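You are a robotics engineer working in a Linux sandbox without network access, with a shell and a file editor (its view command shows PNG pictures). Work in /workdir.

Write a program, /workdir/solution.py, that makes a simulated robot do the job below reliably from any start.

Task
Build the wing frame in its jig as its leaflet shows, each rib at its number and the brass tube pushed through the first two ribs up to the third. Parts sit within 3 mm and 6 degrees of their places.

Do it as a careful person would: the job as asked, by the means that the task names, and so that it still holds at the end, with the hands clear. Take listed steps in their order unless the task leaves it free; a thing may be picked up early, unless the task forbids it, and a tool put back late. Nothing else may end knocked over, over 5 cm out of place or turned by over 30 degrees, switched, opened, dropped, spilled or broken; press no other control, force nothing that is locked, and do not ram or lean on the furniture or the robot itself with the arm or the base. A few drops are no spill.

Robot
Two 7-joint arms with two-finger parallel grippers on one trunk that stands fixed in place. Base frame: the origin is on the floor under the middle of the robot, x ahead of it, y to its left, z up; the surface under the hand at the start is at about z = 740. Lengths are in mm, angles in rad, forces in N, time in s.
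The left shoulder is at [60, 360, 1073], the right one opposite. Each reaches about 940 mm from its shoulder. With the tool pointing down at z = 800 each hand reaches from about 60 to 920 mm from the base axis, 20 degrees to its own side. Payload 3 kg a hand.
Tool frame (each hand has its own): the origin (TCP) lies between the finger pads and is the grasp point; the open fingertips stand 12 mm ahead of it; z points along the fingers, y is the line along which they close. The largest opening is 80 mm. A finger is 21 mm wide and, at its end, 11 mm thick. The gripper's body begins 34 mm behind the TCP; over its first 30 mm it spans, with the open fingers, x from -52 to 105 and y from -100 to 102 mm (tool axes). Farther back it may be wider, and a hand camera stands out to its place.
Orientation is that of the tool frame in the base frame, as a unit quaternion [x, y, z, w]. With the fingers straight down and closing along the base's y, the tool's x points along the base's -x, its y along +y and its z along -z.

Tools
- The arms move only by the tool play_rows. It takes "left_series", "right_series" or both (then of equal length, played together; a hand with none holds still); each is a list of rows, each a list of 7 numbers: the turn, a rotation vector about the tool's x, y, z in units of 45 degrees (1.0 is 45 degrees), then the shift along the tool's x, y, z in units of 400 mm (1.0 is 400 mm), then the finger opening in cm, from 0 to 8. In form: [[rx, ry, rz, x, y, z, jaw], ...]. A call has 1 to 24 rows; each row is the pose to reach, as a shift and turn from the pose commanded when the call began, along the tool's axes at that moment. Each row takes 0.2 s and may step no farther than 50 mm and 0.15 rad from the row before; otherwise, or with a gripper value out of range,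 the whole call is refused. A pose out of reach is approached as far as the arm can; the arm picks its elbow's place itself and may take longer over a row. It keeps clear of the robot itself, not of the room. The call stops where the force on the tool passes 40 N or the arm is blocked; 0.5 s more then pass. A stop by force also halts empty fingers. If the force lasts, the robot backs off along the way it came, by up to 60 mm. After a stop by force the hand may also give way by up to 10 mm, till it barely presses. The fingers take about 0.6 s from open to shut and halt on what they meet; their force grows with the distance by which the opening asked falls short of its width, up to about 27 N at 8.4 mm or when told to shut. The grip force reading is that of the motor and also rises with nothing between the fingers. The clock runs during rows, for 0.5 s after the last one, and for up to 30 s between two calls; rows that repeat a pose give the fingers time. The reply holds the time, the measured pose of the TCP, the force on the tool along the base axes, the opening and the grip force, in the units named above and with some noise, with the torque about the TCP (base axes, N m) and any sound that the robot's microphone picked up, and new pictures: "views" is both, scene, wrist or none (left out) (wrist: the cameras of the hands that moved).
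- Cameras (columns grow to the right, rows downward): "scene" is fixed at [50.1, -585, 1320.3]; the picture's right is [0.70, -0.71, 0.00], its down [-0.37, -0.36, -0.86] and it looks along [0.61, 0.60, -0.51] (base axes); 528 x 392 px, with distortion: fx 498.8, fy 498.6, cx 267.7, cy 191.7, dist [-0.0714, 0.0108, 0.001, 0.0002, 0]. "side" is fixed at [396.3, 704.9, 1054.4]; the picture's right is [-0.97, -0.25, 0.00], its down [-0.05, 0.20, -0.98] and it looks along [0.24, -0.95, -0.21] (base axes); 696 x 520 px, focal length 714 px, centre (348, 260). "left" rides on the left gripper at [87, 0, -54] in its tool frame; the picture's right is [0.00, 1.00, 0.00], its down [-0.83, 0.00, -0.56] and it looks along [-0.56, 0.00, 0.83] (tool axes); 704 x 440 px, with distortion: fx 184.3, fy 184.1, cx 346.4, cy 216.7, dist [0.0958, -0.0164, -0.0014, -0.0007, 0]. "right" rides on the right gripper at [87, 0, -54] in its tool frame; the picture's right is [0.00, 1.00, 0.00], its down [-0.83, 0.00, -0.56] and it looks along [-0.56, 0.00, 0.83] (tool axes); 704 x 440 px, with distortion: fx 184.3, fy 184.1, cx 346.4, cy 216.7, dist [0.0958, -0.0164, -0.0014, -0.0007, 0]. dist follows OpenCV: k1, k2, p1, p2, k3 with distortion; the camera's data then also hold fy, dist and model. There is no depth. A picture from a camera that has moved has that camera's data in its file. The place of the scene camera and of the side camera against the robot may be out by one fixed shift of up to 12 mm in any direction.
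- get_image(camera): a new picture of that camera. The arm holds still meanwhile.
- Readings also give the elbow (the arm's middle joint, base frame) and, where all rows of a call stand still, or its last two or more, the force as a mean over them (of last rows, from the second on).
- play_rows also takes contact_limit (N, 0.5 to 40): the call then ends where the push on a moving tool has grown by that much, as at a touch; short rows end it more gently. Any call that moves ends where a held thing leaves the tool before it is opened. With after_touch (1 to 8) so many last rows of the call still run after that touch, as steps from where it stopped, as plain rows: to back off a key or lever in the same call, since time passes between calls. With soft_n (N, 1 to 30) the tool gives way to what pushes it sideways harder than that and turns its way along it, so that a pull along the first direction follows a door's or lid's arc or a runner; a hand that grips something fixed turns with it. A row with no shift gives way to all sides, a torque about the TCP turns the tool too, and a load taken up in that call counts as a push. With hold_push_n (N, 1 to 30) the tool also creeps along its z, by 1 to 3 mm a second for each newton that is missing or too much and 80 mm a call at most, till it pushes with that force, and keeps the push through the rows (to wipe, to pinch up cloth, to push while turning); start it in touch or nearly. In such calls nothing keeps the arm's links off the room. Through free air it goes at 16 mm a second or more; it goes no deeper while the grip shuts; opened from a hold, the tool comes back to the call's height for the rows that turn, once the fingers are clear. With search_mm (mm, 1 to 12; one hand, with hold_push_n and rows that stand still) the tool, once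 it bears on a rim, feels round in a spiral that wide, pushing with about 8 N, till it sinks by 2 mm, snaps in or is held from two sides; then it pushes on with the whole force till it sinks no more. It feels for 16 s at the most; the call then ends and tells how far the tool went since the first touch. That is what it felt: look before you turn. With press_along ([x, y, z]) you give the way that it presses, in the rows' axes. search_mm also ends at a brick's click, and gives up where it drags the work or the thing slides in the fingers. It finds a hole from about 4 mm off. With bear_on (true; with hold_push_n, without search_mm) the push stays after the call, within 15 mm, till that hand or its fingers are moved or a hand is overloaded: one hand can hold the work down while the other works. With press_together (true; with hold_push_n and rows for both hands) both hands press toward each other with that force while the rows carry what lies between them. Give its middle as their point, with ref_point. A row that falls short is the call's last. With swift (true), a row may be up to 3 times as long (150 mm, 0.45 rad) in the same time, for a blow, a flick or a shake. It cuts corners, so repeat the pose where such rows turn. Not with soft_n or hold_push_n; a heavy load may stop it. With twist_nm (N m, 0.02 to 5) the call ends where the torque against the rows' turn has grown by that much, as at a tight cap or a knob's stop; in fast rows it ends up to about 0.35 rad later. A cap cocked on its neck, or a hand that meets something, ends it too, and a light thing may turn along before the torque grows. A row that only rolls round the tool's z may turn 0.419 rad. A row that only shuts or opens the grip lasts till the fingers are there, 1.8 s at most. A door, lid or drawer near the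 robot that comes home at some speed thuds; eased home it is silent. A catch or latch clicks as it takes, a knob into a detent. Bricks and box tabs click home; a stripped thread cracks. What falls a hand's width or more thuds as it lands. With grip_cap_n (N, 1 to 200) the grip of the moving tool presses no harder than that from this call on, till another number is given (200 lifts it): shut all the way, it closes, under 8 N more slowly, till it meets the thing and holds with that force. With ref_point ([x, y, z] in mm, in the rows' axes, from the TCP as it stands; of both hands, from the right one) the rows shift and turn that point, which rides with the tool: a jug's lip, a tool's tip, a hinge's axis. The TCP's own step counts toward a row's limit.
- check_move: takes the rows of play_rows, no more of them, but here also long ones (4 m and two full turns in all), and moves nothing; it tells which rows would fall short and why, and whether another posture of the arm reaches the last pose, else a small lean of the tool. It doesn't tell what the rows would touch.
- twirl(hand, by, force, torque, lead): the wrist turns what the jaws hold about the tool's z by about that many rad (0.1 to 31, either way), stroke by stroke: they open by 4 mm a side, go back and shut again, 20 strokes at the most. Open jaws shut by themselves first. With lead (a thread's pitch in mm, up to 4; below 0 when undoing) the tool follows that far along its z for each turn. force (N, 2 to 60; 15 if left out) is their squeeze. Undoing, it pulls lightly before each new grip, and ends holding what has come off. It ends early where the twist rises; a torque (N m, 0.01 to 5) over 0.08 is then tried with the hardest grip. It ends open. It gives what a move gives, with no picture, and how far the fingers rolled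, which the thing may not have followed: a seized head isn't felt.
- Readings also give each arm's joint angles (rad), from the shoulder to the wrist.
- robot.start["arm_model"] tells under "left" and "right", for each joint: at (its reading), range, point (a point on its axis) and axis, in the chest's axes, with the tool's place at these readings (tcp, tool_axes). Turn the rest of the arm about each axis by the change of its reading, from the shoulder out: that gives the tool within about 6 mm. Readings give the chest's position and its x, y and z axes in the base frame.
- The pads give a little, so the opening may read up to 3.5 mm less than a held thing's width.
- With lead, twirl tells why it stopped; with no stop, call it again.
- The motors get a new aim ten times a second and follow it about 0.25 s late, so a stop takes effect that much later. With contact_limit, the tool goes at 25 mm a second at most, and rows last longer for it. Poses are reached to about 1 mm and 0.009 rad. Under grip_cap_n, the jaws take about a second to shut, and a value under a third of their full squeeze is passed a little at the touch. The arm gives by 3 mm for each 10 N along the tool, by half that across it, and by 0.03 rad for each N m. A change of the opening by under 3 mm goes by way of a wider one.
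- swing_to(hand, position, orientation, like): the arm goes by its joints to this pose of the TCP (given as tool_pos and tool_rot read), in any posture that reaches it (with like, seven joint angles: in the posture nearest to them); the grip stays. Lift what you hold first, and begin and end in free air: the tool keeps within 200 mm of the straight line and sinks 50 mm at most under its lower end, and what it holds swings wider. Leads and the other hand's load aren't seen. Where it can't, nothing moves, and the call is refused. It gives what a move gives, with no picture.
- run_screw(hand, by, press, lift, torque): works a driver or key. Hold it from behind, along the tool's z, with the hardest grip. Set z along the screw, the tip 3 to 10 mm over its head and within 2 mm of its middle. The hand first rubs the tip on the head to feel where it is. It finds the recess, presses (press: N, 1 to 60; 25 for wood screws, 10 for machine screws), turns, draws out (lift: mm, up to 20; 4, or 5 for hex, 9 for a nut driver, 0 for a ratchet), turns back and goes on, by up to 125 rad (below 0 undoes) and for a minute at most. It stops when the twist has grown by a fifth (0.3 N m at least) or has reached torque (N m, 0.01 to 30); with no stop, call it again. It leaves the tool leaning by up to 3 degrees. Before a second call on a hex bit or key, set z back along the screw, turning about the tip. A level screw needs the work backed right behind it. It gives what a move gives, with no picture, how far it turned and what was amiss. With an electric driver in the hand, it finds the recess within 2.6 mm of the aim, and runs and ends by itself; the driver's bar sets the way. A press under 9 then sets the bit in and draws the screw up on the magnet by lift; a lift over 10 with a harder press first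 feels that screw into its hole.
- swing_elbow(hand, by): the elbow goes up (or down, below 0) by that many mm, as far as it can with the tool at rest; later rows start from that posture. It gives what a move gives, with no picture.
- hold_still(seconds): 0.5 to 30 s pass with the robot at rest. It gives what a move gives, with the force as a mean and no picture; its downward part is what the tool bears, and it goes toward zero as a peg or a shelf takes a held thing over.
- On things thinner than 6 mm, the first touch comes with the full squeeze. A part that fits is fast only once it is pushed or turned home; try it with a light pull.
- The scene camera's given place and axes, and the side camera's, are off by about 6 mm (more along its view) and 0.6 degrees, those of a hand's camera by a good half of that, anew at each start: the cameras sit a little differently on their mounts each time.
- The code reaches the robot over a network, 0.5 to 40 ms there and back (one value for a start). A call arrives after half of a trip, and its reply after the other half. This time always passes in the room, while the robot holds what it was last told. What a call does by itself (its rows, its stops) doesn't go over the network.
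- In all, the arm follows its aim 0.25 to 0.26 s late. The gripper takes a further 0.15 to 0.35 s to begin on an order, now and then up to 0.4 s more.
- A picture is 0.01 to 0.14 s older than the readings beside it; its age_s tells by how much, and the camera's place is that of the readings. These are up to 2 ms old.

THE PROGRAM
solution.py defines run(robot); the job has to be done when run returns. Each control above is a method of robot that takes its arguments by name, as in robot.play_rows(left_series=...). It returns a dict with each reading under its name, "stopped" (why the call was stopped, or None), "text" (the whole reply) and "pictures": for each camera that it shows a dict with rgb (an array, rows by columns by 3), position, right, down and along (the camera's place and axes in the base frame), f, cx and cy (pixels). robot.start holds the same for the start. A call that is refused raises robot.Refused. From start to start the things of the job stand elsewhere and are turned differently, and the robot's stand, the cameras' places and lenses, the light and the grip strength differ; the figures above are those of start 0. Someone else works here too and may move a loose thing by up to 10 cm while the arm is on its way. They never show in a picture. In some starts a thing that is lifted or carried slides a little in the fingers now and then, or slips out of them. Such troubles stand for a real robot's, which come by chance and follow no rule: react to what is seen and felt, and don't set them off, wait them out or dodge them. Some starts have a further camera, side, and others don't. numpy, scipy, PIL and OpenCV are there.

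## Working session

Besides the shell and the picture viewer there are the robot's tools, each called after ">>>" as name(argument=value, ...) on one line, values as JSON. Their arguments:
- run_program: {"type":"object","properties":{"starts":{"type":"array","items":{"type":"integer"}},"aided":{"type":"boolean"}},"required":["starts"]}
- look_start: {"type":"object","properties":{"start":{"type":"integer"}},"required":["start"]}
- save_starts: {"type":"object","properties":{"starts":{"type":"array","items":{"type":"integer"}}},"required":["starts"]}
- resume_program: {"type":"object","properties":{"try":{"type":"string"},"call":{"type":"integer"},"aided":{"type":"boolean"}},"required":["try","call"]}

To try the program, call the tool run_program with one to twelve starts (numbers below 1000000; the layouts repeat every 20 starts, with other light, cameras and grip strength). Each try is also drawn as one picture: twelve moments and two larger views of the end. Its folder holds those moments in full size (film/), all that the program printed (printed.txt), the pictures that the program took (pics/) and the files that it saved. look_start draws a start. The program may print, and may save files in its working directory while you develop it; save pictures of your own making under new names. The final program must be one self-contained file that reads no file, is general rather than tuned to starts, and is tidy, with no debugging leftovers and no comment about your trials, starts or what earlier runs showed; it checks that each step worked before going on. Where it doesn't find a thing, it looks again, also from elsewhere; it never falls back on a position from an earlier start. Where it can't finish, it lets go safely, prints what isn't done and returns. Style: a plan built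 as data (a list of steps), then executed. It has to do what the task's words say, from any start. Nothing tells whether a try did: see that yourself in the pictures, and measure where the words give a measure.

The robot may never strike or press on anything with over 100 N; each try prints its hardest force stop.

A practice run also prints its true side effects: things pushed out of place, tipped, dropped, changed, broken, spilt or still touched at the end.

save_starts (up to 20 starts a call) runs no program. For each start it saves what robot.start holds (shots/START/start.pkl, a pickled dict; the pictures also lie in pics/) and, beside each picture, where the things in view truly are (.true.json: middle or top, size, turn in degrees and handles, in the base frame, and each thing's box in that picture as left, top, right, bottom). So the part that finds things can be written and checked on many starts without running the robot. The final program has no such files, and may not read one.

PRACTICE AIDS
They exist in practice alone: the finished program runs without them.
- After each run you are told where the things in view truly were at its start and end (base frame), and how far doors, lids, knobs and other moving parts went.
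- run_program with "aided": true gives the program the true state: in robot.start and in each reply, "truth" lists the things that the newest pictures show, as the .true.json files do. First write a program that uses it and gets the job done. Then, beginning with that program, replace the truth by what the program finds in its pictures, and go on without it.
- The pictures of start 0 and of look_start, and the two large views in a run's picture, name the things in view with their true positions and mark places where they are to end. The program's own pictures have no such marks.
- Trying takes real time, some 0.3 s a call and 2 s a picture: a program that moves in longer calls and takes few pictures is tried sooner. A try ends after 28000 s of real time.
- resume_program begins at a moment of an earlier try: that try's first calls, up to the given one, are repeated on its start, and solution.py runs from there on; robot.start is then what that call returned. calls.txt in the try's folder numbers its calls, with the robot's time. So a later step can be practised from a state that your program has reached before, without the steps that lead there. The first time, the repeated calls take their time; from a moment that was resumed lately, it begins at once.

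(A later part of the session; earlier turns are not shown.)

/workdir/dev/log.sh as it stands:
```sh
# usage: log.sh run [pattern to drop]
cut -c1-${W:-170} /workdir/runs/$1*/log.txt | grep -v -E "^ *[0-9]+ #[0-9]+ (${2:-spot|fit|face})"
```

>>> run_program(starts=[76,68,81,74,70,56], aided=true)

```text
start 76: the program ran to its end; ended at 1480 s after 995 calls; force stops 0; side effects: none; picture: runs/041_start76/film.png
truly, at the start (base frame, mm): wing jig middle [639.0, -220.0, 763.0], turned -90.0 degrees; first rib middle [675.0, 54.0, 762.0], turned -1.0 degrees; second rib middle [771.0, 51.0, 762.0], turned -1.0 degrees; third rib middle [611.0, 51.0, 762.0], turned -1.0 degrees; fourth rib middle [707.0, 47.0, 762.0], turned -1.0 degrees; fifth rib middle [579.0, 47.0, 762.0], turned -1.0 degrees; sixth rib middle [739.0, 43.0, 762.0], turned -1.0 degrees; seventh rib middle [643.0, 42.0, 762.0], turned -1.0 degrees; spruce spar middle [800.0, -220.0, 761.0], turned -90.0 degrees; spruce spar middle [823.0, -220.0, 761.0], turned -90.0 degrees; balsa leading edge middle [846.0, -220.0, 763.0], turned -90.0 degrees; balsa trailing edge middle [873.0, -220.0, 761.0], turned -90.0 degrees; brass joiner tube middle [755.0, -282.0, 744.0], turned 86.0 degrees; balsa tip block middle [842.0, 1.0, 750.0], turned -10.0 degrees; rib holder middle [675.0, 39.0, 749.0], turned -1.0 degrees; brass nose weight middle [580.0, -520.0, 752.0], turned -90.0 degrees
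truly, at the end (base frame, mm): wing jig middle [639.0, -220.0, 763.0], turned -90.0 degrees; first rib middle [635.0, -60.0, 777.0], turned -90.0 degrees; second rib middle [633.0, -103.0, 777.0], turned -90.0 degrees; third rib middle [630.0, -148.0, 777.0], turned -90.0 degrees; fourth rib middle [628.0, -191.0, 777.0], turned -90.0 degrees; fifth rib middle [627.0, -236.0, 777.0], turned -90.0 degrees; sixth rib middle [625.0, -279.0, 777.0], turned -90.0 degrees; seventh rib middle [623.0, -324.0, 777.0], turned -90.0 degrees; spruce spar middle [605.0, -203.0, 784.0], turned -90.0 degrees; spruce spar middle [605.0, -203.0, 770.0], turned -90.0 degrees; balsa leading edge middle [571.0, -202.0, 772.0], turned -87.0 degrees; balsa trailing edge middle [691.0, -202.0, 770.0], turned -98.0 degrees; brass joiner tube middle [627.0, -96.0, 775.0], turned -90.0 degrees; balsa tip block middle [626.0, -366.0, 777.0], turned -89.0 degrees; brass nose weight middle [580.0, -520.0, 752.0], turned -90.0 degrees; yellow flight battery middle [655.0, -520.0, 752.0], turned -86.0 degrees
truly, parts that move: brown mailer lid turns from 90 (shut) to 0 (open) degrees: -0 at the start, -0 to -0 on the way, -0 at the end; brown mailer back wall turns from 90 (shut) to 0 (open) degrees: -0 at the start, -0 to -0 on the way, -0 at the end; brown mailer right lid wing turns from 90 (shut) to 0 (open) degrees: 0 at the start, 0 to 0 on the way, 0 at the end
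UNDONE 0

start 68: the program ran to its end; ended at 1462 s after 992 calls; force stops 0; side effects: none; picture: runs/041_start68/film.png
truly, at the start (base frame, mm): wing jig middle [589.0, -120.0, 763.0], turned -90.0 degrees; first rib middle [614.0, 204.0, 762.0], turned 4.0 degrees; second rib middle [710.0, 208.0, 762.0], turned 4.0 degrees; third rib middle [551.0, 196.0, 762.0], turned 4.0 degrees; fourth rib middle [647.0, 200.0, 762.0], turned 4.0 degrees; fifth rib middle [519.0, 189.0, 762.0], turned 4.0 degrees; sixth rib middle [679.0, 198.0, 762.0], turned 4.0 degrees; seventh rib middle [583.0, 190.0, 762.0], turned 4.0 degrees; spruce spar middle [741.0, -101.0, 761.0], turned -90.0 degrees; spruce spar middle [764.0, -101.0, 761.0], turned -90.0 degrees; balsa leading edge middle [787.0, -101.0, 763.0], turned -90.0 degrees; balsa trailing edge middle [814.0, -101.0, 761.0], turned -90.0 degrees; brass joiner tube middle [718.0, -80.0, 760.0], turned 87.0 degrees; balsa tip block middle [793.0, 183.0, 750.0], turned 3.0 degrees; rib holder middle [615.0, 189.0, 749.0], turned 4.0 degrees; yellow flight battery middle [605.0, -420.0, 752.0], turned -86.0 degrees
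truly, at the end (base frame, mm): wing jig middle [589.0, -120.0, 763.0], turned -90.0 degrees; first rib middle [585.0, 40.0, 777.0], turned -90.0 degrees; second rib middle [583.0, -4.0, 777.0], turned -90.0 degrees; third rib middle [581.0, -48.0, 777.0], turned -90.0 degrees; fourth rib middle [579.0, -92.0, 777.0], turned -90.0 degrees; fifth rib middle [577.0, -136.0, 777.0], turned -90.0 degrees; sixth rib middle [575.0, -180.0, 777.0], turned -90.0 degrees; seventh rib middle [573.0, -224.0, 777.0], turned -90.0 degrees; spruce spar middle [555.0, -104.0, 784.0], turned -90.0 degrees; spruce spar middle [555.0, -103.0, 770.0], turned -90.0 degrees; balsa leading edge middle [521.0, -102.0, 772.0], turned -87.0 degrees; balsa trailing edge middle [640.0, -103.0, 770.0], turned -98.0 degrees; brass joiner tube middle [577.0, 4.0, 775.0], turned 90.0 degrees; balsa tip block middle [576.0, -266.0, 777.0], turned -90.0 degrees; green outer wing middle [530.0, -563.0, 763.0], turned -90.0 degrees; brown mailer right lid wing middle [585.0, 540.0, 741.0], turned to 0.0 degrees (shut 90.0, open 0.0)
truly, parts that move: brown mailer right lid wing turns from 90 (shut) to 0 (open) degrees: 0 at the start, 0 to 0 on the way, 0 at the end; brown mailer lid turns from 90 (shut) to 0 (open) degrees: -0 at the start, -0 to -0 on the way, -0 at the end
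UNDONE 0

start 81: the program ran to its end; ended at 1538 s after 1049 calls; force stops 0; side effects: none; picture: runs/041_start81/film.png
truly, at the start (base frame, mm): wing jig middle [639.0, -70.0, 763.0], turned -90.0 degrees; first rib middle [638.0, 231.0, 762.0], turned -8.0 degrees; second rib middle [733.0, 216.0, 762.0], turned -8.0 degrees; third rib middle [574.0, 236.0, 762.0], turned -8.0 degrees; fourth rib middle [669.0, 221.0, 762.0], turned -8.0 degrees; fifth rib middle [542.0, 237.0, 762.0], turned -8.0 degrees; sixth rib middle [700.0, 212.0, 762.0], turned -8.0 degrees; seventh rib middle [605.0, 224.0, 762.0], turned -8.0 degrees; spruce spar middle [800.0, -70.0, 761.0], turned -90.0 degrees; spruce spar middle [823.0, -70.0, 761.0], turned -90.0 degrees; balsa leading edge middle [846.0, -70.0, 763.0], turned -90.0 degrees; balsa trailing edge middle [873.0, -70.0, 761.0], turned -90.0 degrees; brass joiner tube middle [755.0, -15.0, 744.0], turned 91.0 degrees; balsa tip block middle [823.0, 250.0, 750.0], turned 17.0 degrees; rib holder middle [636.0, 216.0, 749.0], turned -8.0 degrees; brass nose weight middle [580.0, -370.0, 752.0], turned -90.0 degrees
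truly, at the end (base frame, mm): wing jig middle [639.0, -70.0, 763.0], turned -90.0 degrees; first rib middle [635.0, 90.0, 777.0], turned -90.0 degrees; second rib middle [633.0, 46.0, 777.0], turned -90.0 degrees; third rib middle [631.0, 2.0, 777.0], turned -90.0 degrees; fourth rib middle [629.0, -42.0, 777.0], turned -90.0 degrees; fifth rib middle [627.0, -86.0, 777.0], turned -90.0 degrees; sixth rib middle [625.0, -130.0, 777.0], turned -90.0 degrees; seventh rib middle [623.0, -173.0, 777.0], turned -90.0 degrees; spruce spar middle [605.0, -54.0, 784.0], turned -90.0 degrees; spruce spar middle [605.0, -53.0, 770.0], turned -90.0 degrees; balsa leading edge middle [571.0, -52.0, 772.0], turned -87.0 degrees; balsa trailing edge middle [691.0, -53.0, 770.0], turned -98.0 degrees; brass joiner tube middle [627.0, 54.0, 775.0], turned 90.0 degrees; balsa tip block middle [626.0, -216.0, 777.0], turned -90.0 degrees; green outer wing middle [580.0, -513.0, 763.0], turned -90.0 degrees; green wing's holder middle [580.0, -525.0, 749.0], turned -90.0 degrees
truly, parts that move: brown mailer right lid wing turns from 90 (shut) to 0 (open) degrees: 0 at the start, 0 to 0 on the way, 0 at the end; brown mailer right back ear turns from 90 (shut) to 0 (open) degrees: 0 at the start, 0 to 0 on the way, 0 at the end
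push the tube through ribs 1 and 2 up to rib 3: the tube does not go through the ribs
UNDONE 0

start 74: the program ran to its end; ended at 1554 s after 1008 calls; force stops 0; side effects: none; picture: runs/041_start74/film.png
truly, at the start (base frame, mm): wing jig middle [639.0, -120.0, 763.0], turned -90.0 degrees; first rib middle [639.0, 204.0, 762.0], turned 20.0 degrees; second rib middle [730.0, 235.0, 762.0], turned 20.0 degrees; third rib middle [580.0, 179.0, 762.0], turned 20.0 degrees; fourth rib middle [671.0, 209.0, 762.0], turned 20.0 degrees; fifth rib middle [551.0, 164.0, 762.0], turned 20.0 degrees; sixth rib middle [702.0, 216.0, 762.0], turned 20.0 degrees; seventh rib middle [612.0, 182.0, 762.0], turned 20.0 degrees; spruce spar middle [797.0, -122.0, 761.0], turned -91.0 degrees; spruce spar middle [820.0, -123.0, 761.0], turned -91.0 degrees; balsa leading edge middle [843.0, -123.0, 763.0], turned -91.0 degrees; balsa trailing edge middle [870.0, -123.0, 761.0], turned -91.0 degrees; brass joiner tube middle [774.0, -122.0, 762.0], turned -91.0 degrees; balsa tip block middle [830.0, 137.0, 750.0], turned 13.0 degrees; rib holder middle [644.0, 190.0, 749.0], turned 20.0 degrees; brass nose weight middle [580.0, -420.0, 752.0], turned -90.0 degrees
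truly, at the end (base frame, mm): wing jig middle [639.0, -120.0, 763.0], turned -90.0 degrees; first rib middle [635.0, 40.0, 777.0], turned -90.0 degrees; second rib middle [633.0, -4.0, 777.0], turned -90.0 degrees; third rib middle [631.0, -48.0, 777.0], turned -90.0 degrees; fourth rib middle [629.0, -92.0, 777.0], turned -90.0 degrees; fifth rib middle [626.0, -136.0, 777.0], turned -90.0 degrees; sixth rib middle [624.0, -180.0, 777.0], turned -90.0 degrees; seventh rib middle [622.0, -224.0, 777.0], turned -90.0 degrees; spruce spar middle [605.0, -104.0, 788.0], turned -90.0 degrees; spruce spar middle [605.0, -103.0, 770.0], turned -90.0 degrees; balsa leading edge middle [570.0, -102.0, 772.0], turned -87.0 degrees; balsa trailing edge middle [690.0, -103.0, 770.0], turned -98.0 degrees; brass joiner tube middle [774.0, -122.0, 762.0], turned -91.0 degrees; balsa tip block middle [626.0, -266.0, 777.0], turned -89.0 degrees; green outer wing middle [580.0, -563.0, 763.0], turned -90.0 degrees; green wing's holder middle [580.0, -575.0, 749.0], turned -90.0 degrees
truly, parts that move: brown mailer right lid wing turns from 90 (shut) to 0 (open) degrees: 0 at the start, 0 to 0 on the way, 0 at the end; brown mailer right back ear turns from 90 (shut) to 0 (open) degrees: 0 at the start, 0 to 0 on the way, 0 at the end
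lay the upper spar: the upper spar is not in its place
lay the upper spar: there is no room to grip the upper spar
lay the upper spar: there is no room to grip the upper spar
lay the upper spar: there is no room to grip the upper spar
lay the upper spar: there is no room to grip the upper spar
lay the upper spar: there is no room to grip the upper spar
UNDONE 3

start 70: the program ran to its end; ended at 1341 s after 911 calls; force stops 0; side effects: none; picture: runs/041_start70/film.png
truly, at the start (base frame, mm): wing jig middle [589.0, -70.0, 763.0], turned -90.0 degrees; first rib middle [603.0, 229.0, 762.0], turned -8.0 degrees; second rib middle [698.0, 214.0, 762.0], turned -8.0 degrees; third rib middle [539.0, 233.0, 762.0], turned -8.0 degrees; fourth rib middle [634.0, 219.0, 762.0], turned -8.0 degrees; fifth rib middle [507.0, 233.0, 762.0], turned -8.0 degrees; sixth rib middle [665.0, 210.0, 762.0], turned -8.0 degrees; seventh rib middle [570.0, 221.0, 762.0], turned -8.0 degrees; spruce spar middle [745.0, -56.0, 761.0], turned -92.0 degrees; spruce spar middle [768.0, -57.0, 761.0], turned -92.0 degrees; balsa leading edge middle [791.0, -58.0, 763.0], turned -92.0 degrees; balsa trailing edge middle [818.0, -58.0, 761.0], turned -92.0 degrees; brass joiner tube middle [722.0, -55.0, 762.0], turned -92.0 degrees; balsa tip block middle [766.0, 167.0, 750.0], turned 8.0 degrees; rib holder middle [601.0, 214.0, 749.0], turned -8.0 degrees; blue spares carton middle [560.0, 467.0, 748.0], turned -84.0 degrees
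truly, at the end (base frame, mm): wing jig middle [589.0, -70.0, 763.0], turned -90.0 degrees; first rib middle [585.0, 90.0, 777.0], turned -90.0 degrees; second rib middle [583.0, 46.0, 777.0], turned -90.0 degrees; third rib middle [581.0, 2.0, 777.0], turned -90.0 degrees; fourth rib middle [579.0, -42.0, 777.0], turned -90.0 degrees; fifth rib middle [577.0, -86.0, 777.0], turned -90.0 degrees; sixth rib middle [575.0, -130.0, 777.0], turned -90.0 degrees; seventh rib middle [573.0, -174.0, 777.0], turned -90.0 degrees; spruce spar middle [555.0, -54.0, 784.0], turned -90.0 degrees; spruce spar middle [555.0, -53.0, 770.0], turned -90.0 degrees; balsa leading edge middle [521.0, -52.0, 772.0], turned -87.0 degrees; balsa trailing edge middle [640.0, -53.0, 770.0], turned -98.0 degrees; brass joiner tube middle [578.0, 54.0, 775.0], turned -90.0 degrees; balsa tip block middle [576.0, -216.0, 777.0], turned -90.0 degrees; green outer wing middle [530.0, -513.0, 763.0], turned -90.0 degrees; brown mailer right lid wing middle [585.0, 589.0, 741.0], turned to 0.0 degrees (shut 90.0, open 0.0)
truly, parts that move: brown mailer right lid wing turns from 90 (shut) to 0 (open) degrees: 0 at the start, 0 to 0 on the way, 0 at the end
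UNDONE 0

start 56: the program ran to its end; ended at 1469 s after 999 calls; force stops 0; side effects: none; picture: runs/041_start56/film.png
truly, at the start (base frame, mm): wing jig middle [639.0, -220.0, 763.0], turned -90.0 degrees; first rib middle [675.0, 54.0, 762.0], turned -1.0 degrees; second rib middle [771.0, 51.0, 762.0], turned -1.0 degrees; third rib middle [611.0, 51.0, 762.0], turned -1.0 degrees; fourth rib middle [707.0, 47.0, 762.0], turned -1.0 degrees; fifth rib middle [579.0, 47.0, 762.0], turned -1.0 degrees; sixth rib middle [739.0, 43.0, 762.0], turned -1.0 degrees; seventh rib middle [643.0, 42.0, 762.0], turned -1.0 degrees; spruce spar middle [800.0, -220.0, 761.0], turned -90.0 degrees; spruce spar middle [823.0, -220.0, 761.0], turned -90.0 degrees; balsa leading edge middle [846.0, -220.0, 763.0], turned -90.0 degrees; balsa trailing edge middle [873.0, -220.0, 761.0], turned -90.0 degrees; brass joiner tube middle [755.0, -282.0, 744.0], turned 86.0 degrees; balsa tip block middle [842.0, 1.0, 750.0], turned -10.0 degrees; rib holder middle [675.0, 39.0, 749.0], turned -1.0 degrees; brass nose weight middle [580.0, -520.0, 752.0], turned -90.0 degrees
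truly, at the end (base frame, mm): wing jig middle [639.0, -220.0, 763.0], turned -90.0 degrees; first rib middle [634.0, -60.0, 777.0], turned -90.0 degrees; second rib middle [632.0, -104.0, 777.0], turned -90.0 degrees; third rib middle [631.0, -148.0, 777.0], turned -90.0 degrees; fourth rib middle [629.0, -192.0, 777.0], turned -90.0 degrees; fifth rib middle [627.0, -236.0, 777.0], turned -90.0 degrees; sixth rib middle [625.0, -280.0, 777.0], turned -90.0 degrees; seventh rib middle [623.0, -324.0, 777.0], turned -90.0 degrees; spruce spar middle [605.0, -204.0, 784.0], turned -90.0 degrees; spruce spar middle [605.0, -203.0, 770.0], turned -90.0 degrees; balsa leading edge middle [570.0, -202.0, 772.0], turned -87.0 degrees; balsa trailing edge middle [691.0, -203.0, 770.0], turned -98.0 degrees; brass joiner tube middle [627.0, -96.0, 775.0], turned 90.0 degrees; balsa tip block middle [626.0, -366.0, 777.0], turned -90.0 degrees; brass nose weight middle [580.0, -520.0, 752.0], turned -90.0 degrees; yellow flight battery middle [655.0, -520.0, 752.0], turned -86.0 degrees
truly, parts that move: brown mailer lid turns from 90 (shut) to 0 (open) degrees: -0 at the start, -0 to -0 on the way, -0 at the end; brown mailer back wall turns from 90 (shut) to 0 (open) degrees: -0 at the start, -0 to -0 on the way, -0 at the end; brown mailer right back ear turns from 90 (shut) to 0 (open) degrees: 0 at the start, 0 to 0 on the way, 0 at the end
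UNDONE 0
```

```bash
cd /workdir; ls; ls runs | tail -12; wc -l src/*; W=190 sh dev/log.sh 041_start74 'face|STATE|ribs|spot|fit|found|parked|drag|last look|can_go' | awk '/STEP lay the upper/{f=1} f' | head -120
```

```text
__pycache__
all.txt
dev
final.py
pics
runs
shots
solution.py
src
src_030
start0
039_start76
039_start81
040_start46
040_start68
040_start76
040_start81
041_start56
041_start68
041_start70
041_start74
041_start76
041_start81
  165 src/a_geometry.py
  202 src/b_models.py
  254 src/c_vision.py
  179 src/d_hand.py
  275 src/e_bench.py
  332 src/f_grip.py
  399 src/g_steps.py
  101 src/h_plan.py
 1907 total
1304 #815 STEP lay the upper spar 0
1305 #815 route upper spar 12.40 R x-98 z9.5 l8 r0 o16 c12 None
1323 #826 route upper spar 13.13 R x-98 z9.5 l16 r0 o20 c13 None
1341 #844 gripped upper spar 6.80 8.00 (-0.30 0.06 -0.06) (0.04 0.09 0.15)
1350 #848 T-held upper spar (-0.86 -0.26 -0.22) (-90.00 2.00)
1350 #848 HOLD upper spar 0.82 -0.28 6.80
1362 #860 press (0.20 0.60 -5.40) (0.31 -0.28 0.90)
1365 #861 press (0.10 0.70 -7.70) (0.35 -0.24 2.71)
1368 #862 press (0.10 0.40 -9.40) (-0.35 -0.25 2.38)
1370 #863 press (0.30 0.40 -9.50) (-0.69 -0.38 3.94)
1370 #863 poke 0 0 11 [-0.14 0.72 1.58 | -0.23 -0.15 0.56] (-0.25 0.70 3.95)
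1376 #865 press (-0.30 -3.80 0.10) (0.40 -0.06 -0.10)
1378 #866 press (-0.40 -4.80 0.50) (0.25 1.95 0.79)
1381 #867 press (-0.40 -4.80 0.50) (0.36 2.72 1.06)
1381 #867 slid True [-148.01 0.38 1.45 | -0.24 -1.66 0.56] (2.72 -0.35 1.06)
1384 #868 levelled [-1.17 1.04 2.94 | -0.16 -0.28 0.57] (0.80 1.01 3.30)
1387 #869 press (0.30 0.40 -0.90) (0.01 1.83 3.51)
1390 #870 press (0.20 0.50 -1.40) (-0.48 0.85 3.64)
1394 #871 press (0.30 0.40 -1.70) (-1.03 0.51 4.47)
1396 #872 press (0.00 0.50 -1.70) (0.64 0.40 4.04)
1399 #873 press (-0.10 0.50 -1.70) (0.43 -0.04 4.29)
1399 #873 pressed [-0.66 0.77 1.37 | -0.38 -0.36 0.37] (-0.03 -0.42 4.29)
1406 #877 T-moved upper spar (605.00 -101.00 819.00 -90.00 2.00) (605.00 -104.00 788.00 -90.00 23.00)
1417 #884 PLACED upper spar 0.92 [-0.97 0.59 4.31 | -0.15 -1.73 -0.24] (1.04 1.21 8.74)
1417 #884 SETBACK the upper spar is not in its place 
1459 #904 STEP lay the upper spar 1
1459 #904 route upper spar 3.33 R x-56 z9.5 l0 r0 o20 c3 None
1482 #918 SETBACK there is no room to grip the upper spar 
1517 #935 STEP lay the upper spar 2
1518 #935 SETBACK there is no room to grip the upper spar 
1558 #954 STEP lay the upper spar 3
1558 #954 SETBACK there is no room to grip the upper spar 
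1596 #972 STEP lay the upper spar 4
1596 #972 route upper spar 3.33 R x-56 z9.5 l0 r0 o20 c3 None
1618 #986 SETBACK there is no room to grip the upper spar 
1653 #1006 STEP lay the upper spar 5
1653 #1006 SETBACK there is no room to grip the upper spar 
1659 #1008 UNDONE (lay the upper spar push the tube through ribs 1 and 2 up to rib 3 check the whole frame)
```

```bash
cd /workdir; cat src/g_steps*
```

```text
# ---------------------------------------------------------------- handling the parts

NUDGED = (2.0, 2.0, 0.5, 0.05, 0.05, 1.0)
SLID = (0.5, 0.3, 5.0, 0.2, 0.3, 0.2)
SWAYED = (2.0, 2.0, 2.0, 8.0, 5.0, 5.0)
IN_PLACE = (2.0, 2.0, 4.0, 1.5, 3.0, 2.0)
# Where else to try, in mm to two sides, when a part does not go in at once.
POKES = ((0, 0), (0, 0), (-1, 0), (1, 0), (0, 1), (0, -1), (-2, 0), (2, 0), (0, 2), (0, -2))
# A tube that aims too high or aside would tip the rib; one that aims too low is stopped harmlessly.
HOLE_POKES = ((0, 0), (0, 0.6), (0, 1.2), (-1, 0.5), (1, 0.5))
# Where a strip's cradle nearest to the tip lies, from the strip's middle.
LAST_CRADLE = -103.0
# How far the tube stands out beyond its place when it meets ribs 1 and 2.
AT_FIRST_RIB, AT_SECOND_RIB = 88.0, 44.0
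# The fingers that feed the tube have room up to this far from the middle of its place.
LET_GO_AT = 59.5


def close_views(bench, hand, part, tool, count=3):
    """Pictures from above a pose of the tool and from both sides of it, and of a strip's ends."""
    spots = [moved(tool @ pose((-20, aside, 0)), up * UP)
             for up, asides in ((70, (60, -60, 0)), (120, (-110, 110, 30, -30))) for aside in asides]
    views = bench.look_from(hand, spots + overlooks(part.middle), count)
    if not views:
        raise Setback(f"the {part.name} cannot be seen from near")
    if part.kind == "strip":
        for end in (-STRIP_HALF, STRIP_HALF):
            shift = apply(part.pose, (end, 0, 0)) - apply(tool, (CAMERA[0], 0, 0))
            views += bench.look_from(hand, [moved(tool, shift * (1, 1, 0) + (-back, 0, up))
                                            for back, up in ((40, 70), (80, 90), (130, 130))], 1)
    return views


def study(bench, part, hand, tool):
    """Takes a close look at the part and its neighbours."""
    views, expected = close_views(bench, hand, part, tool), part.pose
    if bench.fit_loose(views, part, [expected]) < 0.7:
        bench.spot(views, part, [expected], 12, np.arange(-12, 13, 2) if part.kind in ("block", "tube") else [0], 3)
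        if part.kind == "rib" or bench.fit_loose(views, part, [part.pose]) < 0.6:
            part.tumbled = part.kind != "block"
            raise Setback(f"the {part.name} is not where it was")
    for other in bench.known(part, bench.leaflet, bench.jig, *bench.built):
        if distance(part.shape, part.pose, other.bulk, other.pose, 25) < 25:
            bench.fit(views, other, other.slack)


def last_look(bench, hand, part):
    """Makes sure that the part, as far as the hand can see it, is still there."""
    view, seen, others = hand.look(), replace(part), bench.known(part)
    share = fit([view], seen, LYING, others)
    note("last look", part.name, share, len(outline_samples(view, part, others)[0]), inverse(part.pose) @ seen.pose)
    if len(outline_samples(view, part, others)[0]) > 15 and (share < 0.4 or np.linalg.norm((seen.pose - part.pose)[:3, 3]) > 4):
        raise Setback(f"the {part.name} has moved")


def shove(bench, part, push):
    hand, start = push.hand, push.start
    bench.travel(hand, moved(start, 35 * UP), push.opening)
    last_look(bench, hand, part)
    bench.tried.append(start)
    hand.settle_on(moved(start, (7 if push.on_top else 14) * UP))
    touched = hand.feel(moved(start, -3 * push.on_top * UP), 2.0, 1.0)
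    amiss = (hand.tool - start)[2, 3] > 3 or push.on_top and not touched
    note("shove down", touched, (hand.tool - start)[:3, 3], hand.force)
    if not amiss:
        if push.on_top:
            hand.drag(push.shift)
        else:
            if not touched:
                hand.settle_on(start)
            hand.feel(moved(hand.aim, push.shift), 6.0, 2.0)
        note("shoved", (hand.tool - start)[:3, 3], push.shift, hand.force)
        gone = (hand.tool - start)[:3, 3] * (1, 1, 0)
        part.pose = moved(part.pose, gone - 2 * unit(gone))
    hand.go(moved(hand.aim, 4 * UP), hand.aim @ pose((0, 0, -40)))
    if amiss:
        raise Setback(f"the fingers did not get to the {part.name}")


def make_room(bench, strip):
    """Pulls a strip toward the front of the stick holder as far as there is room; tells whether there was any."""
    shifts = free_shifts(bench, strip, forward(strip), 1, 14) if strip.pose is not None else []
    push = choose_push(bench, strip, shifts[-2]) if len(shifts) > 5 else None
    if push:
        shove(bench, strip, push)
    return bool(push)


def grasp(part, grip):
    """Feels its way to the part from 25 mm off and shuts the fingers on it."""
    hand, tool = grip.hand, grip.tool
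    before = tool @ pose((0, 0, -25))
    hand.settle_on(before)
    if hand.feel(tool, 2.5, 1.5) and (inverse(tool) @ hand.tool)[2, 3] < -2.5:
        note("blocked", inverse(tool) @ hand.tool, hand.force)
        hand.go(before)
        raise Setback(f"the fingers met something beside the {part.name}")
    hand.settle_on(tool)
    if part.tumbled:
        hand.feel(hand.aim @ pose((0, 0, 1.2)), 1.5, 0.5)
    hand.set_jaw(0, grip_cap_n=HANDLING[part.kind].force)
    middle = (inverse(grip.hold)[0, 3], 0, part.shape.high[2] / 2)
    offset = apply(inverse(hand.tool) @ part.pose, middle) - apply(grip.hold, middle)
    note("gripped", part.name, hand.gap, grip.width, offset, hand.force)
    if not max(0.7, grip.width - 4) < hand.gap < grip.width + 1.5:
        hand.set_jaw(round(grip.opening))
        hand.go(before)
        raise Setback(f"the fingers missed the {part.name}")
    hand.load, hand.hold, hand.origin = part, moved(grip.hold, offset * (1, 0, 1)), part.pose


def pick(bench, part, grip):
    hand = grip.hand
    bench.travel(hand, moved(grip.tool @ pose((0, 0, -25)), 15 * UP), round(grip.opening))
    last_look(bench, hand, part)
    grasp(part, grip)
    hand.go(moved(hand.aim, 35 * UP), step=10.0)


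def measure_hold(bench, hand, views):
    """Finds how the held part lies in the fingers, between which it may have swung."""
    part = hand.load
    starts = [hand.tool @ pose(y=swing) @ hand.hold for swing in (0, 10, -10, 22, -22)]
    share = bench.best_fit(views, part, starts, SWAYED, (8, 4, 2), starts[0], 200)
    note("MEASURED", part.name, share, inverse(starts[0]) @ part.pose)
    if share < 0.4:
        part.pose = starts[0]
        raise Setback(f"the {part.name} cannot be made out in the hand")
    hand.hold = inverse(hand.tool) @ part.pose


def hand_over(bench, giver, grip, place):
    """Has the other hand take the held part at the place, if the arms can do that; tells whether they did."""
    part, taker, opening = giver.load, grip.hand, grip.width + RECEIVE
    bench.park(taker)
    if not giver.can_go(place @ inverse(giver.hold)):
        return False
    bench.travel(giver, place @ inverse(giver.hold))
    if not taker.can_go(*(place @ inverse(grip.hold) @ pose((0, 0, -back)) for back in (150, 0))):
        return False
    note("handover", describe(grip, None), grip.makeshift, place @ inverse(giver.hold), place @ inverse(grip.hold))
    views = [giver.look()]
    for back in (150, 80):
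        bench.travel(taker, part.pose @ inverse(grip.hold) @ pose((0, 0, -back)), opening)
        views.append(taker.look())
    measure_hold(bench, giver, views)
    if not meeting(Grip(giver, giver.hold, giver.gap), grip, 5):
        return False
    try:
        grasp(part, replace(grip, tool=part.pose @ inverse(grip.hold), opening=opening))
        giver.load = taker.origin = None
        giver.set_jaw(giver.gap + 12)
    finally:
        empty = giver if taker.load else taker
        empty.go(empty.aim @ pose((0, 0, -90)), step=15.0)
    return True


def regrip(bench, grip, rungs):
    """Passes a part from hand to hand till it is no longer held by a makeshift grip; gives the grip it ends in."""
    giver = grip.hand
    for _ in range(6):
        if not grip.makeshift:
            return grip
        grip = next((taken for taken, place in handovers(giver, rungs) if hand_over(bench, giver, taken, place)), None)
        if not grip:
            break
        giver = grip.hand
    raise Setback(f"the hands find no way to turn the {giver.load.name}")


def let_go(hand):
    hand.load = None
    hand.set_jaw(hand.gap + 1 + RELEASE)
    hand.go(moved(hand.aim, 35 * UP), step=10.0)


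def lower(bench, hand, place):
    """Brings the held part down till it touches; gives how far above the place that is."""
    tool = place @ inverse(hand.hold)
    bench.travel(hand, moved(tool, 40 * UP))
    hand.settle_on(moved(tool, 24 * UP))
    hand.feel(moved(tool, -1.5 * UP), 1.5, 1.5)
    note("lowered", inverse(tool) @ hand.tool, hand.force)
    return (hand.tool - tool)[2, 3]


def fetch(bench, part, stations):
    """Gets the part into a hand that can take it to the stations; gives that hand."""
    if part.pose is None:
        raise Setback(f"the {part.name} was not found")
    for _ in range(6):
        route = choose_route(bench, part, stations)
        if route:
            study(bench, part, route.grip.hand, moved(route.grip.tool, (part.pose - route.source)[:3, 3]))
            route = choose_route(bench, part, stations)
        if not route:
            strips = [other for other in bench.known(part, *bench.built) if other.kind == "strip"
                      and distance(part.shape, part.pose, other.shape, other.pose, 60) < 60]
            if not any(make_room(bench, strip) for strip in sorted(strips, key=lambda strip: strip.middle[0])):
                raise Setback(f"there is no room to grip the {part.name}")
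            continue
        if route.push:
            shove(bench, part, route.push)
            continue
        part.pose = route.source
        pick(bench, part, route.grip)
        grip = regrip(bench, route.grip, route.rungs)
        part.tumbled = False
        if grip.rest is None:
            return grip.hand
        if lower(bench, grip.hand, grip.rest) > 4:
            raise Setback(f"the {part.name} could not be set down")
        let_go(grip.hand)
        part.pose = grip.rest
    raise Setback(f"the {part.name} could not be brought into reach")


def check_jig(bench, view):
    if bench.fit([view], bench.jig, NUDGED) < 0.6:
        raise Setback("the jig is not where it was")


def check_hold(bench, hand):
    """Looks at the jig, and at how far the held part has slid down in the fingers."""
    view, part = hand.look(), hand.load
    check_jig(bench, view)
    seen = replace(part)
    share = fit([view], seen, SLID, bench.known(part), (9, 6, 3, 2))
    sunk = (inverse(part.pose) @ seen.pose)[2, 3]
    note("HOLD", part.name, share, sunk, hand.gap)
    if share > 0.6 and sunk < -1.5:
        part.pose, hand.hold = part.pose @ pose(sunk * UP), hand.hold @ pose(sunk * UP)


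def guard_spar(bench, keeper):
    """Stands the shut fingers just over the lower spar's outer cradle on their side, so that it cannot be levered out."""
    y = max(CRADLE_YS) if keeper.sign > 0 else min(CRADLE_YS)
    tool = bench.jig.pose @ on_tip((SPAR_X, y, SEAT + 7.3), -90 * keeper.sign, 0)
    if keeper.spare_reach(tool) > 3:
        with contextlib.suppress(OutOfReach):
            bench.travel(keeper, moved(tool, 35 * UP), 0)
            keeper.go(moved(tool, 4 * UP), step=12.0)
            keeper.settle_on(tool)
    note("guard", inverse(tool) @ keeper.tool, keeper.force)


def slope_of(strip):
    """The angle at which a strip lies on its last cradle with its root end just over the stop."""
    return np.degrees((strip.stop + 2) / (STRIP_HALF - LAST_CRADLE))


def landing(bench, part):
    """Where a part is set down. A strip lands tip end first and short of the tip block, which is easily tipped."""
    if part.kind != "strip":
        return bench.home(part)
    return bench.home(part) @ pose((LAST_CRADLE + 4, 0, 0), y=-slope_of(part)) @ pose((-LAST_CRADLE, 0, 0))


def slides_in(bench, hand):
    """Slides the landed strip up to the tip block, then lays its root end down; tells whether it met the block."""
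    strip = hand.load
    way, slope = -bench.home(strip)[:3, 0], slope_of(strip)
    hand.play([moved(hand.aim, (1.4 + np.radians(slope) * (STRIP_HALF + LAST_CRADLE)) * UP)] * 2)
    met = hand.press(way, 2.5, 9)
    tip = strip.pose @ pose((-STRIP_HALF, 0, 0))
    note("slid", met, inverse(bench.home(strip)) @ tip, hand.force @ bench.home(strip)[:3, :3])
    if met:
        hand.bear(hand.path(hand.aim, tip @ pose(y=slope) @ inverse(tip) @ hand.aim, 1.0, ease=False), way, 2.0)
        note("levelled", inverse(bench.home(strip)) @ strip.pose, hand.force @ bench.home(strip)[:3, :3])
        hand.press(-UP, 4.5, 6)
        note("pressed", inverse(bench.home(strip)) @ strip.pose, hand.force @ bench.home(strip)[:3, :3])
    return met


def seat(bench, hand):
    """Presses the held part into its place, feeling round for the way in if it catches."""
    part = hand.load
    bench.travel(hand, moved(landing(bench, part) @ inverse(hand.hold), 32 * UP))
    if part.overhang == hand.sign:
        guard_spar(bench, bench.other(hand))
    for along, across in (poke for poke in POKES if part.kind != "strip" or not poke[0]):
        check_hold(bench, hand)
        goal = landing(bench, part)
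        entry = next((up for up in range(8, 26) if bench.fits(part.shape, moved(goal, up * UP), 3.0, part)), 26)
        start = moved(goal @ pose((along, across, 0)), entry * UP) @ inverse(hand.hold)
        hand.settle_on(start)
        hand.press(-UP, 4.5, entry + 3)
        note("poke", along, across, entry, inverse(goal) @ part.pose, hand.force @ goal[:3, :3])
        if (start - hand.tool)[2, 3] > entry - 3.2 and (part.kind != "strip" or slides_in(bench, hand)):
            return let_go(hand)
        hand.go(moved(hand.aim, (32 - entry + (start - hand.tool)[2, 3]) * UP), step=10.0)
    raise Setback(f"the {part.name} does not go into its place")


def find_tip(bench, hand):
    """Bears the held tube's tip down on the spar's stop.

    That turns the tube back if it has swung in the fingers, and tells the height of its tip.
    """
    def top():
        return bench.jig.pose @ pose((SPAR_X, 166.5, SEAT + SPAR_STOP), z=90)

    def tool_at(up):
        return moved(top(), up * UP) @ pose(y=-2) @ pose(-edge) @ inverse(hand.hold)

    edge, grip = np.array([2 - TUBE_HALF, 0, -4]), inverse(hand.hold)[0, 3]
    bench.travel(hand, tool_at(22))
    check_jig(bench, hand.look())
    hand.settle_on(tool_at(17))
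    for depth in (0.8, 1.6, 2.4, 3.2):
        hand.feel(tool_at(-depth), 8.0, 1.5)
        hand.play([hand.aim] * 3)
        if hand.force[2] > 0.8:
            break
    rise = top()[2, 3] - apply(hand.load.pose, edge)[2]
    note("TIP", depth, rise, hand.force)
    hand.hold = hand.hold @ pose((grip, 0, 0), y=np.degrees(rise / (grip - edge[0]))) @ pose((-grip, 0, 0))
    hand.go(tool_at(4), step=12)


def thread(bench, hand):
    """Feeds the held tube through ribs 1 and 2 as far as the fingers have room."""
    tube = hand.load

    def tool_at(out, first=(0, 0), second=(0, 0)):
        """The tool's pose when the tube aims this far beside and above the two holes."""
        aside, up = np.subtract(first, second) / (AT_FIRST_RIB - AT_SECOND_RIB)
        line = twist((AT_FIRST_RIB - TUBE_HALF, first[0], first[1] - 0.3, 0, -up, aside))
        return bench.home(tube) @ line @ pose((out - AT_FIRST_RIB + TUBE_HALF, 0, 0)) @ inverse(hand.hold)

    def enters(face, end, *aims):
        if all(hand.feel(tool_at(face + 3, *aims), 3.5, 1.5) for _ in range(3)):
            raise Setback("the tube jams")
        hand.settle_on(tool_at(face + 3, *aims))
        stopped = hand.feel(tool_at(end, *aims), 2.0, 0.6)
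        note("fed", face, aims, stopped, inverse(bench.home(tube)) @ tube.pose, hand.force)
        return not stopped

    def enters_first(aim):
        find_tip(bench, hand)
        outside_rib = tool_at(AT_FIRST_RIB + 8, aim, aim)
        hand.go(moved(outside_rib, (hand.aim - outside_rib)[2, 3] * UP), outside_rib, step=12)
        entered = enters(AT_FIRST_RIB, AT_FIRST_RIB - 6, aim, aim)
        if not entered:
            hand.go(outside_rib, step=6)
        return entered

    last = LET_GO_AT - inverse(hand.hold)[0, 3]
    first = next(filter(enters_first, HOLE_POKES), None)
    try:
        if first is None or not any(enters(AT_SECOND_RIB, last, first, np.add(first, poke)) for poke in HOLE_POKES):
            raise Setback("the tube does not go through the ribs")
    except Setback:
        hand.go(moved(hand.aim, (tool_at(AT_FIRST_RIB + 8) - hand.aim)[:3, 3] * (1, 1, 0)), step=3)
        raise
    let_go(hand)


def push_home(bench, tube):
    """Pushes the tube's end with shut fingers till its other end is at rib 3; gives the hand that did it."""
    def tool_at(out, flip):
        return bench.home(tube) @ tool_pose((TUBE_HALF + 10.9 + out, 0, 6.5), flip)

    def spare(hand, flip):
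        return min(hand.spare_reach(tool_at(out, flip)) for out in (0, AT_SECOND_RIB + 10))

    hand, flip = max(itertools.product(bench.hands, (0, 180)), key=lambda choice: spare(*choice))
    out = (inverse(bench.home(tube)) @ tube.pose)[0, 3]
    bench.travel(hand, moved(tool_at(out + 9, flip), 30 * UP), 0)
    hand.go(tool_at(out + 9, flip), step=12)
    hand.settle_on(tool_at(out + 7, flip))
    for end, limit in ((3, 3.0), (0.3, 1.5)):
        hand.feel(tool_at(min(out, end), flip), limit, 1.0)
        note("pushed", inverse(bench.home(tube)) @ hand.tool, hand.force)
    out = (hand.tool - tool_at(0, flip))[:3, 3] @ bench.home(tube)[:3, 0]
    tube.pose = bench.home(tube) @ pose((out, 0, 0))
    hand.go(tool_at(out + 8, flip), moved(tool_at(out + 8, flip), 35 * UP), step=10)
    return hand


def is_in_place(bench, views, part):
    """Measures where the part is; it is in place if its ends are near enough to theirs."""
    share = bench.fit(views, part, IN_PLACE)
    off = inverse(bench.home(part)) @ part.pose
    miss = np.abs(apply(off, part.shape.ends) - part.shape.ends).max(0)
    note("PLACED", part.name, share, off, miss)
    return share > 0.6 and np.all(miss < (3.5, 2.5, 2.5))


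def confirm(bench, hand, part):
    views = close_views(bench, hand, part, moved(hand.aim, -42 * UP), 2)
    bench.fit(views, bench.jig, NUDGED)
    if not is_in_place(bench, views, part):
        raise Setback(f"the {part.name} is not in its place")
    bench.built.append(part)
    part.pose = bench.home(part)
```

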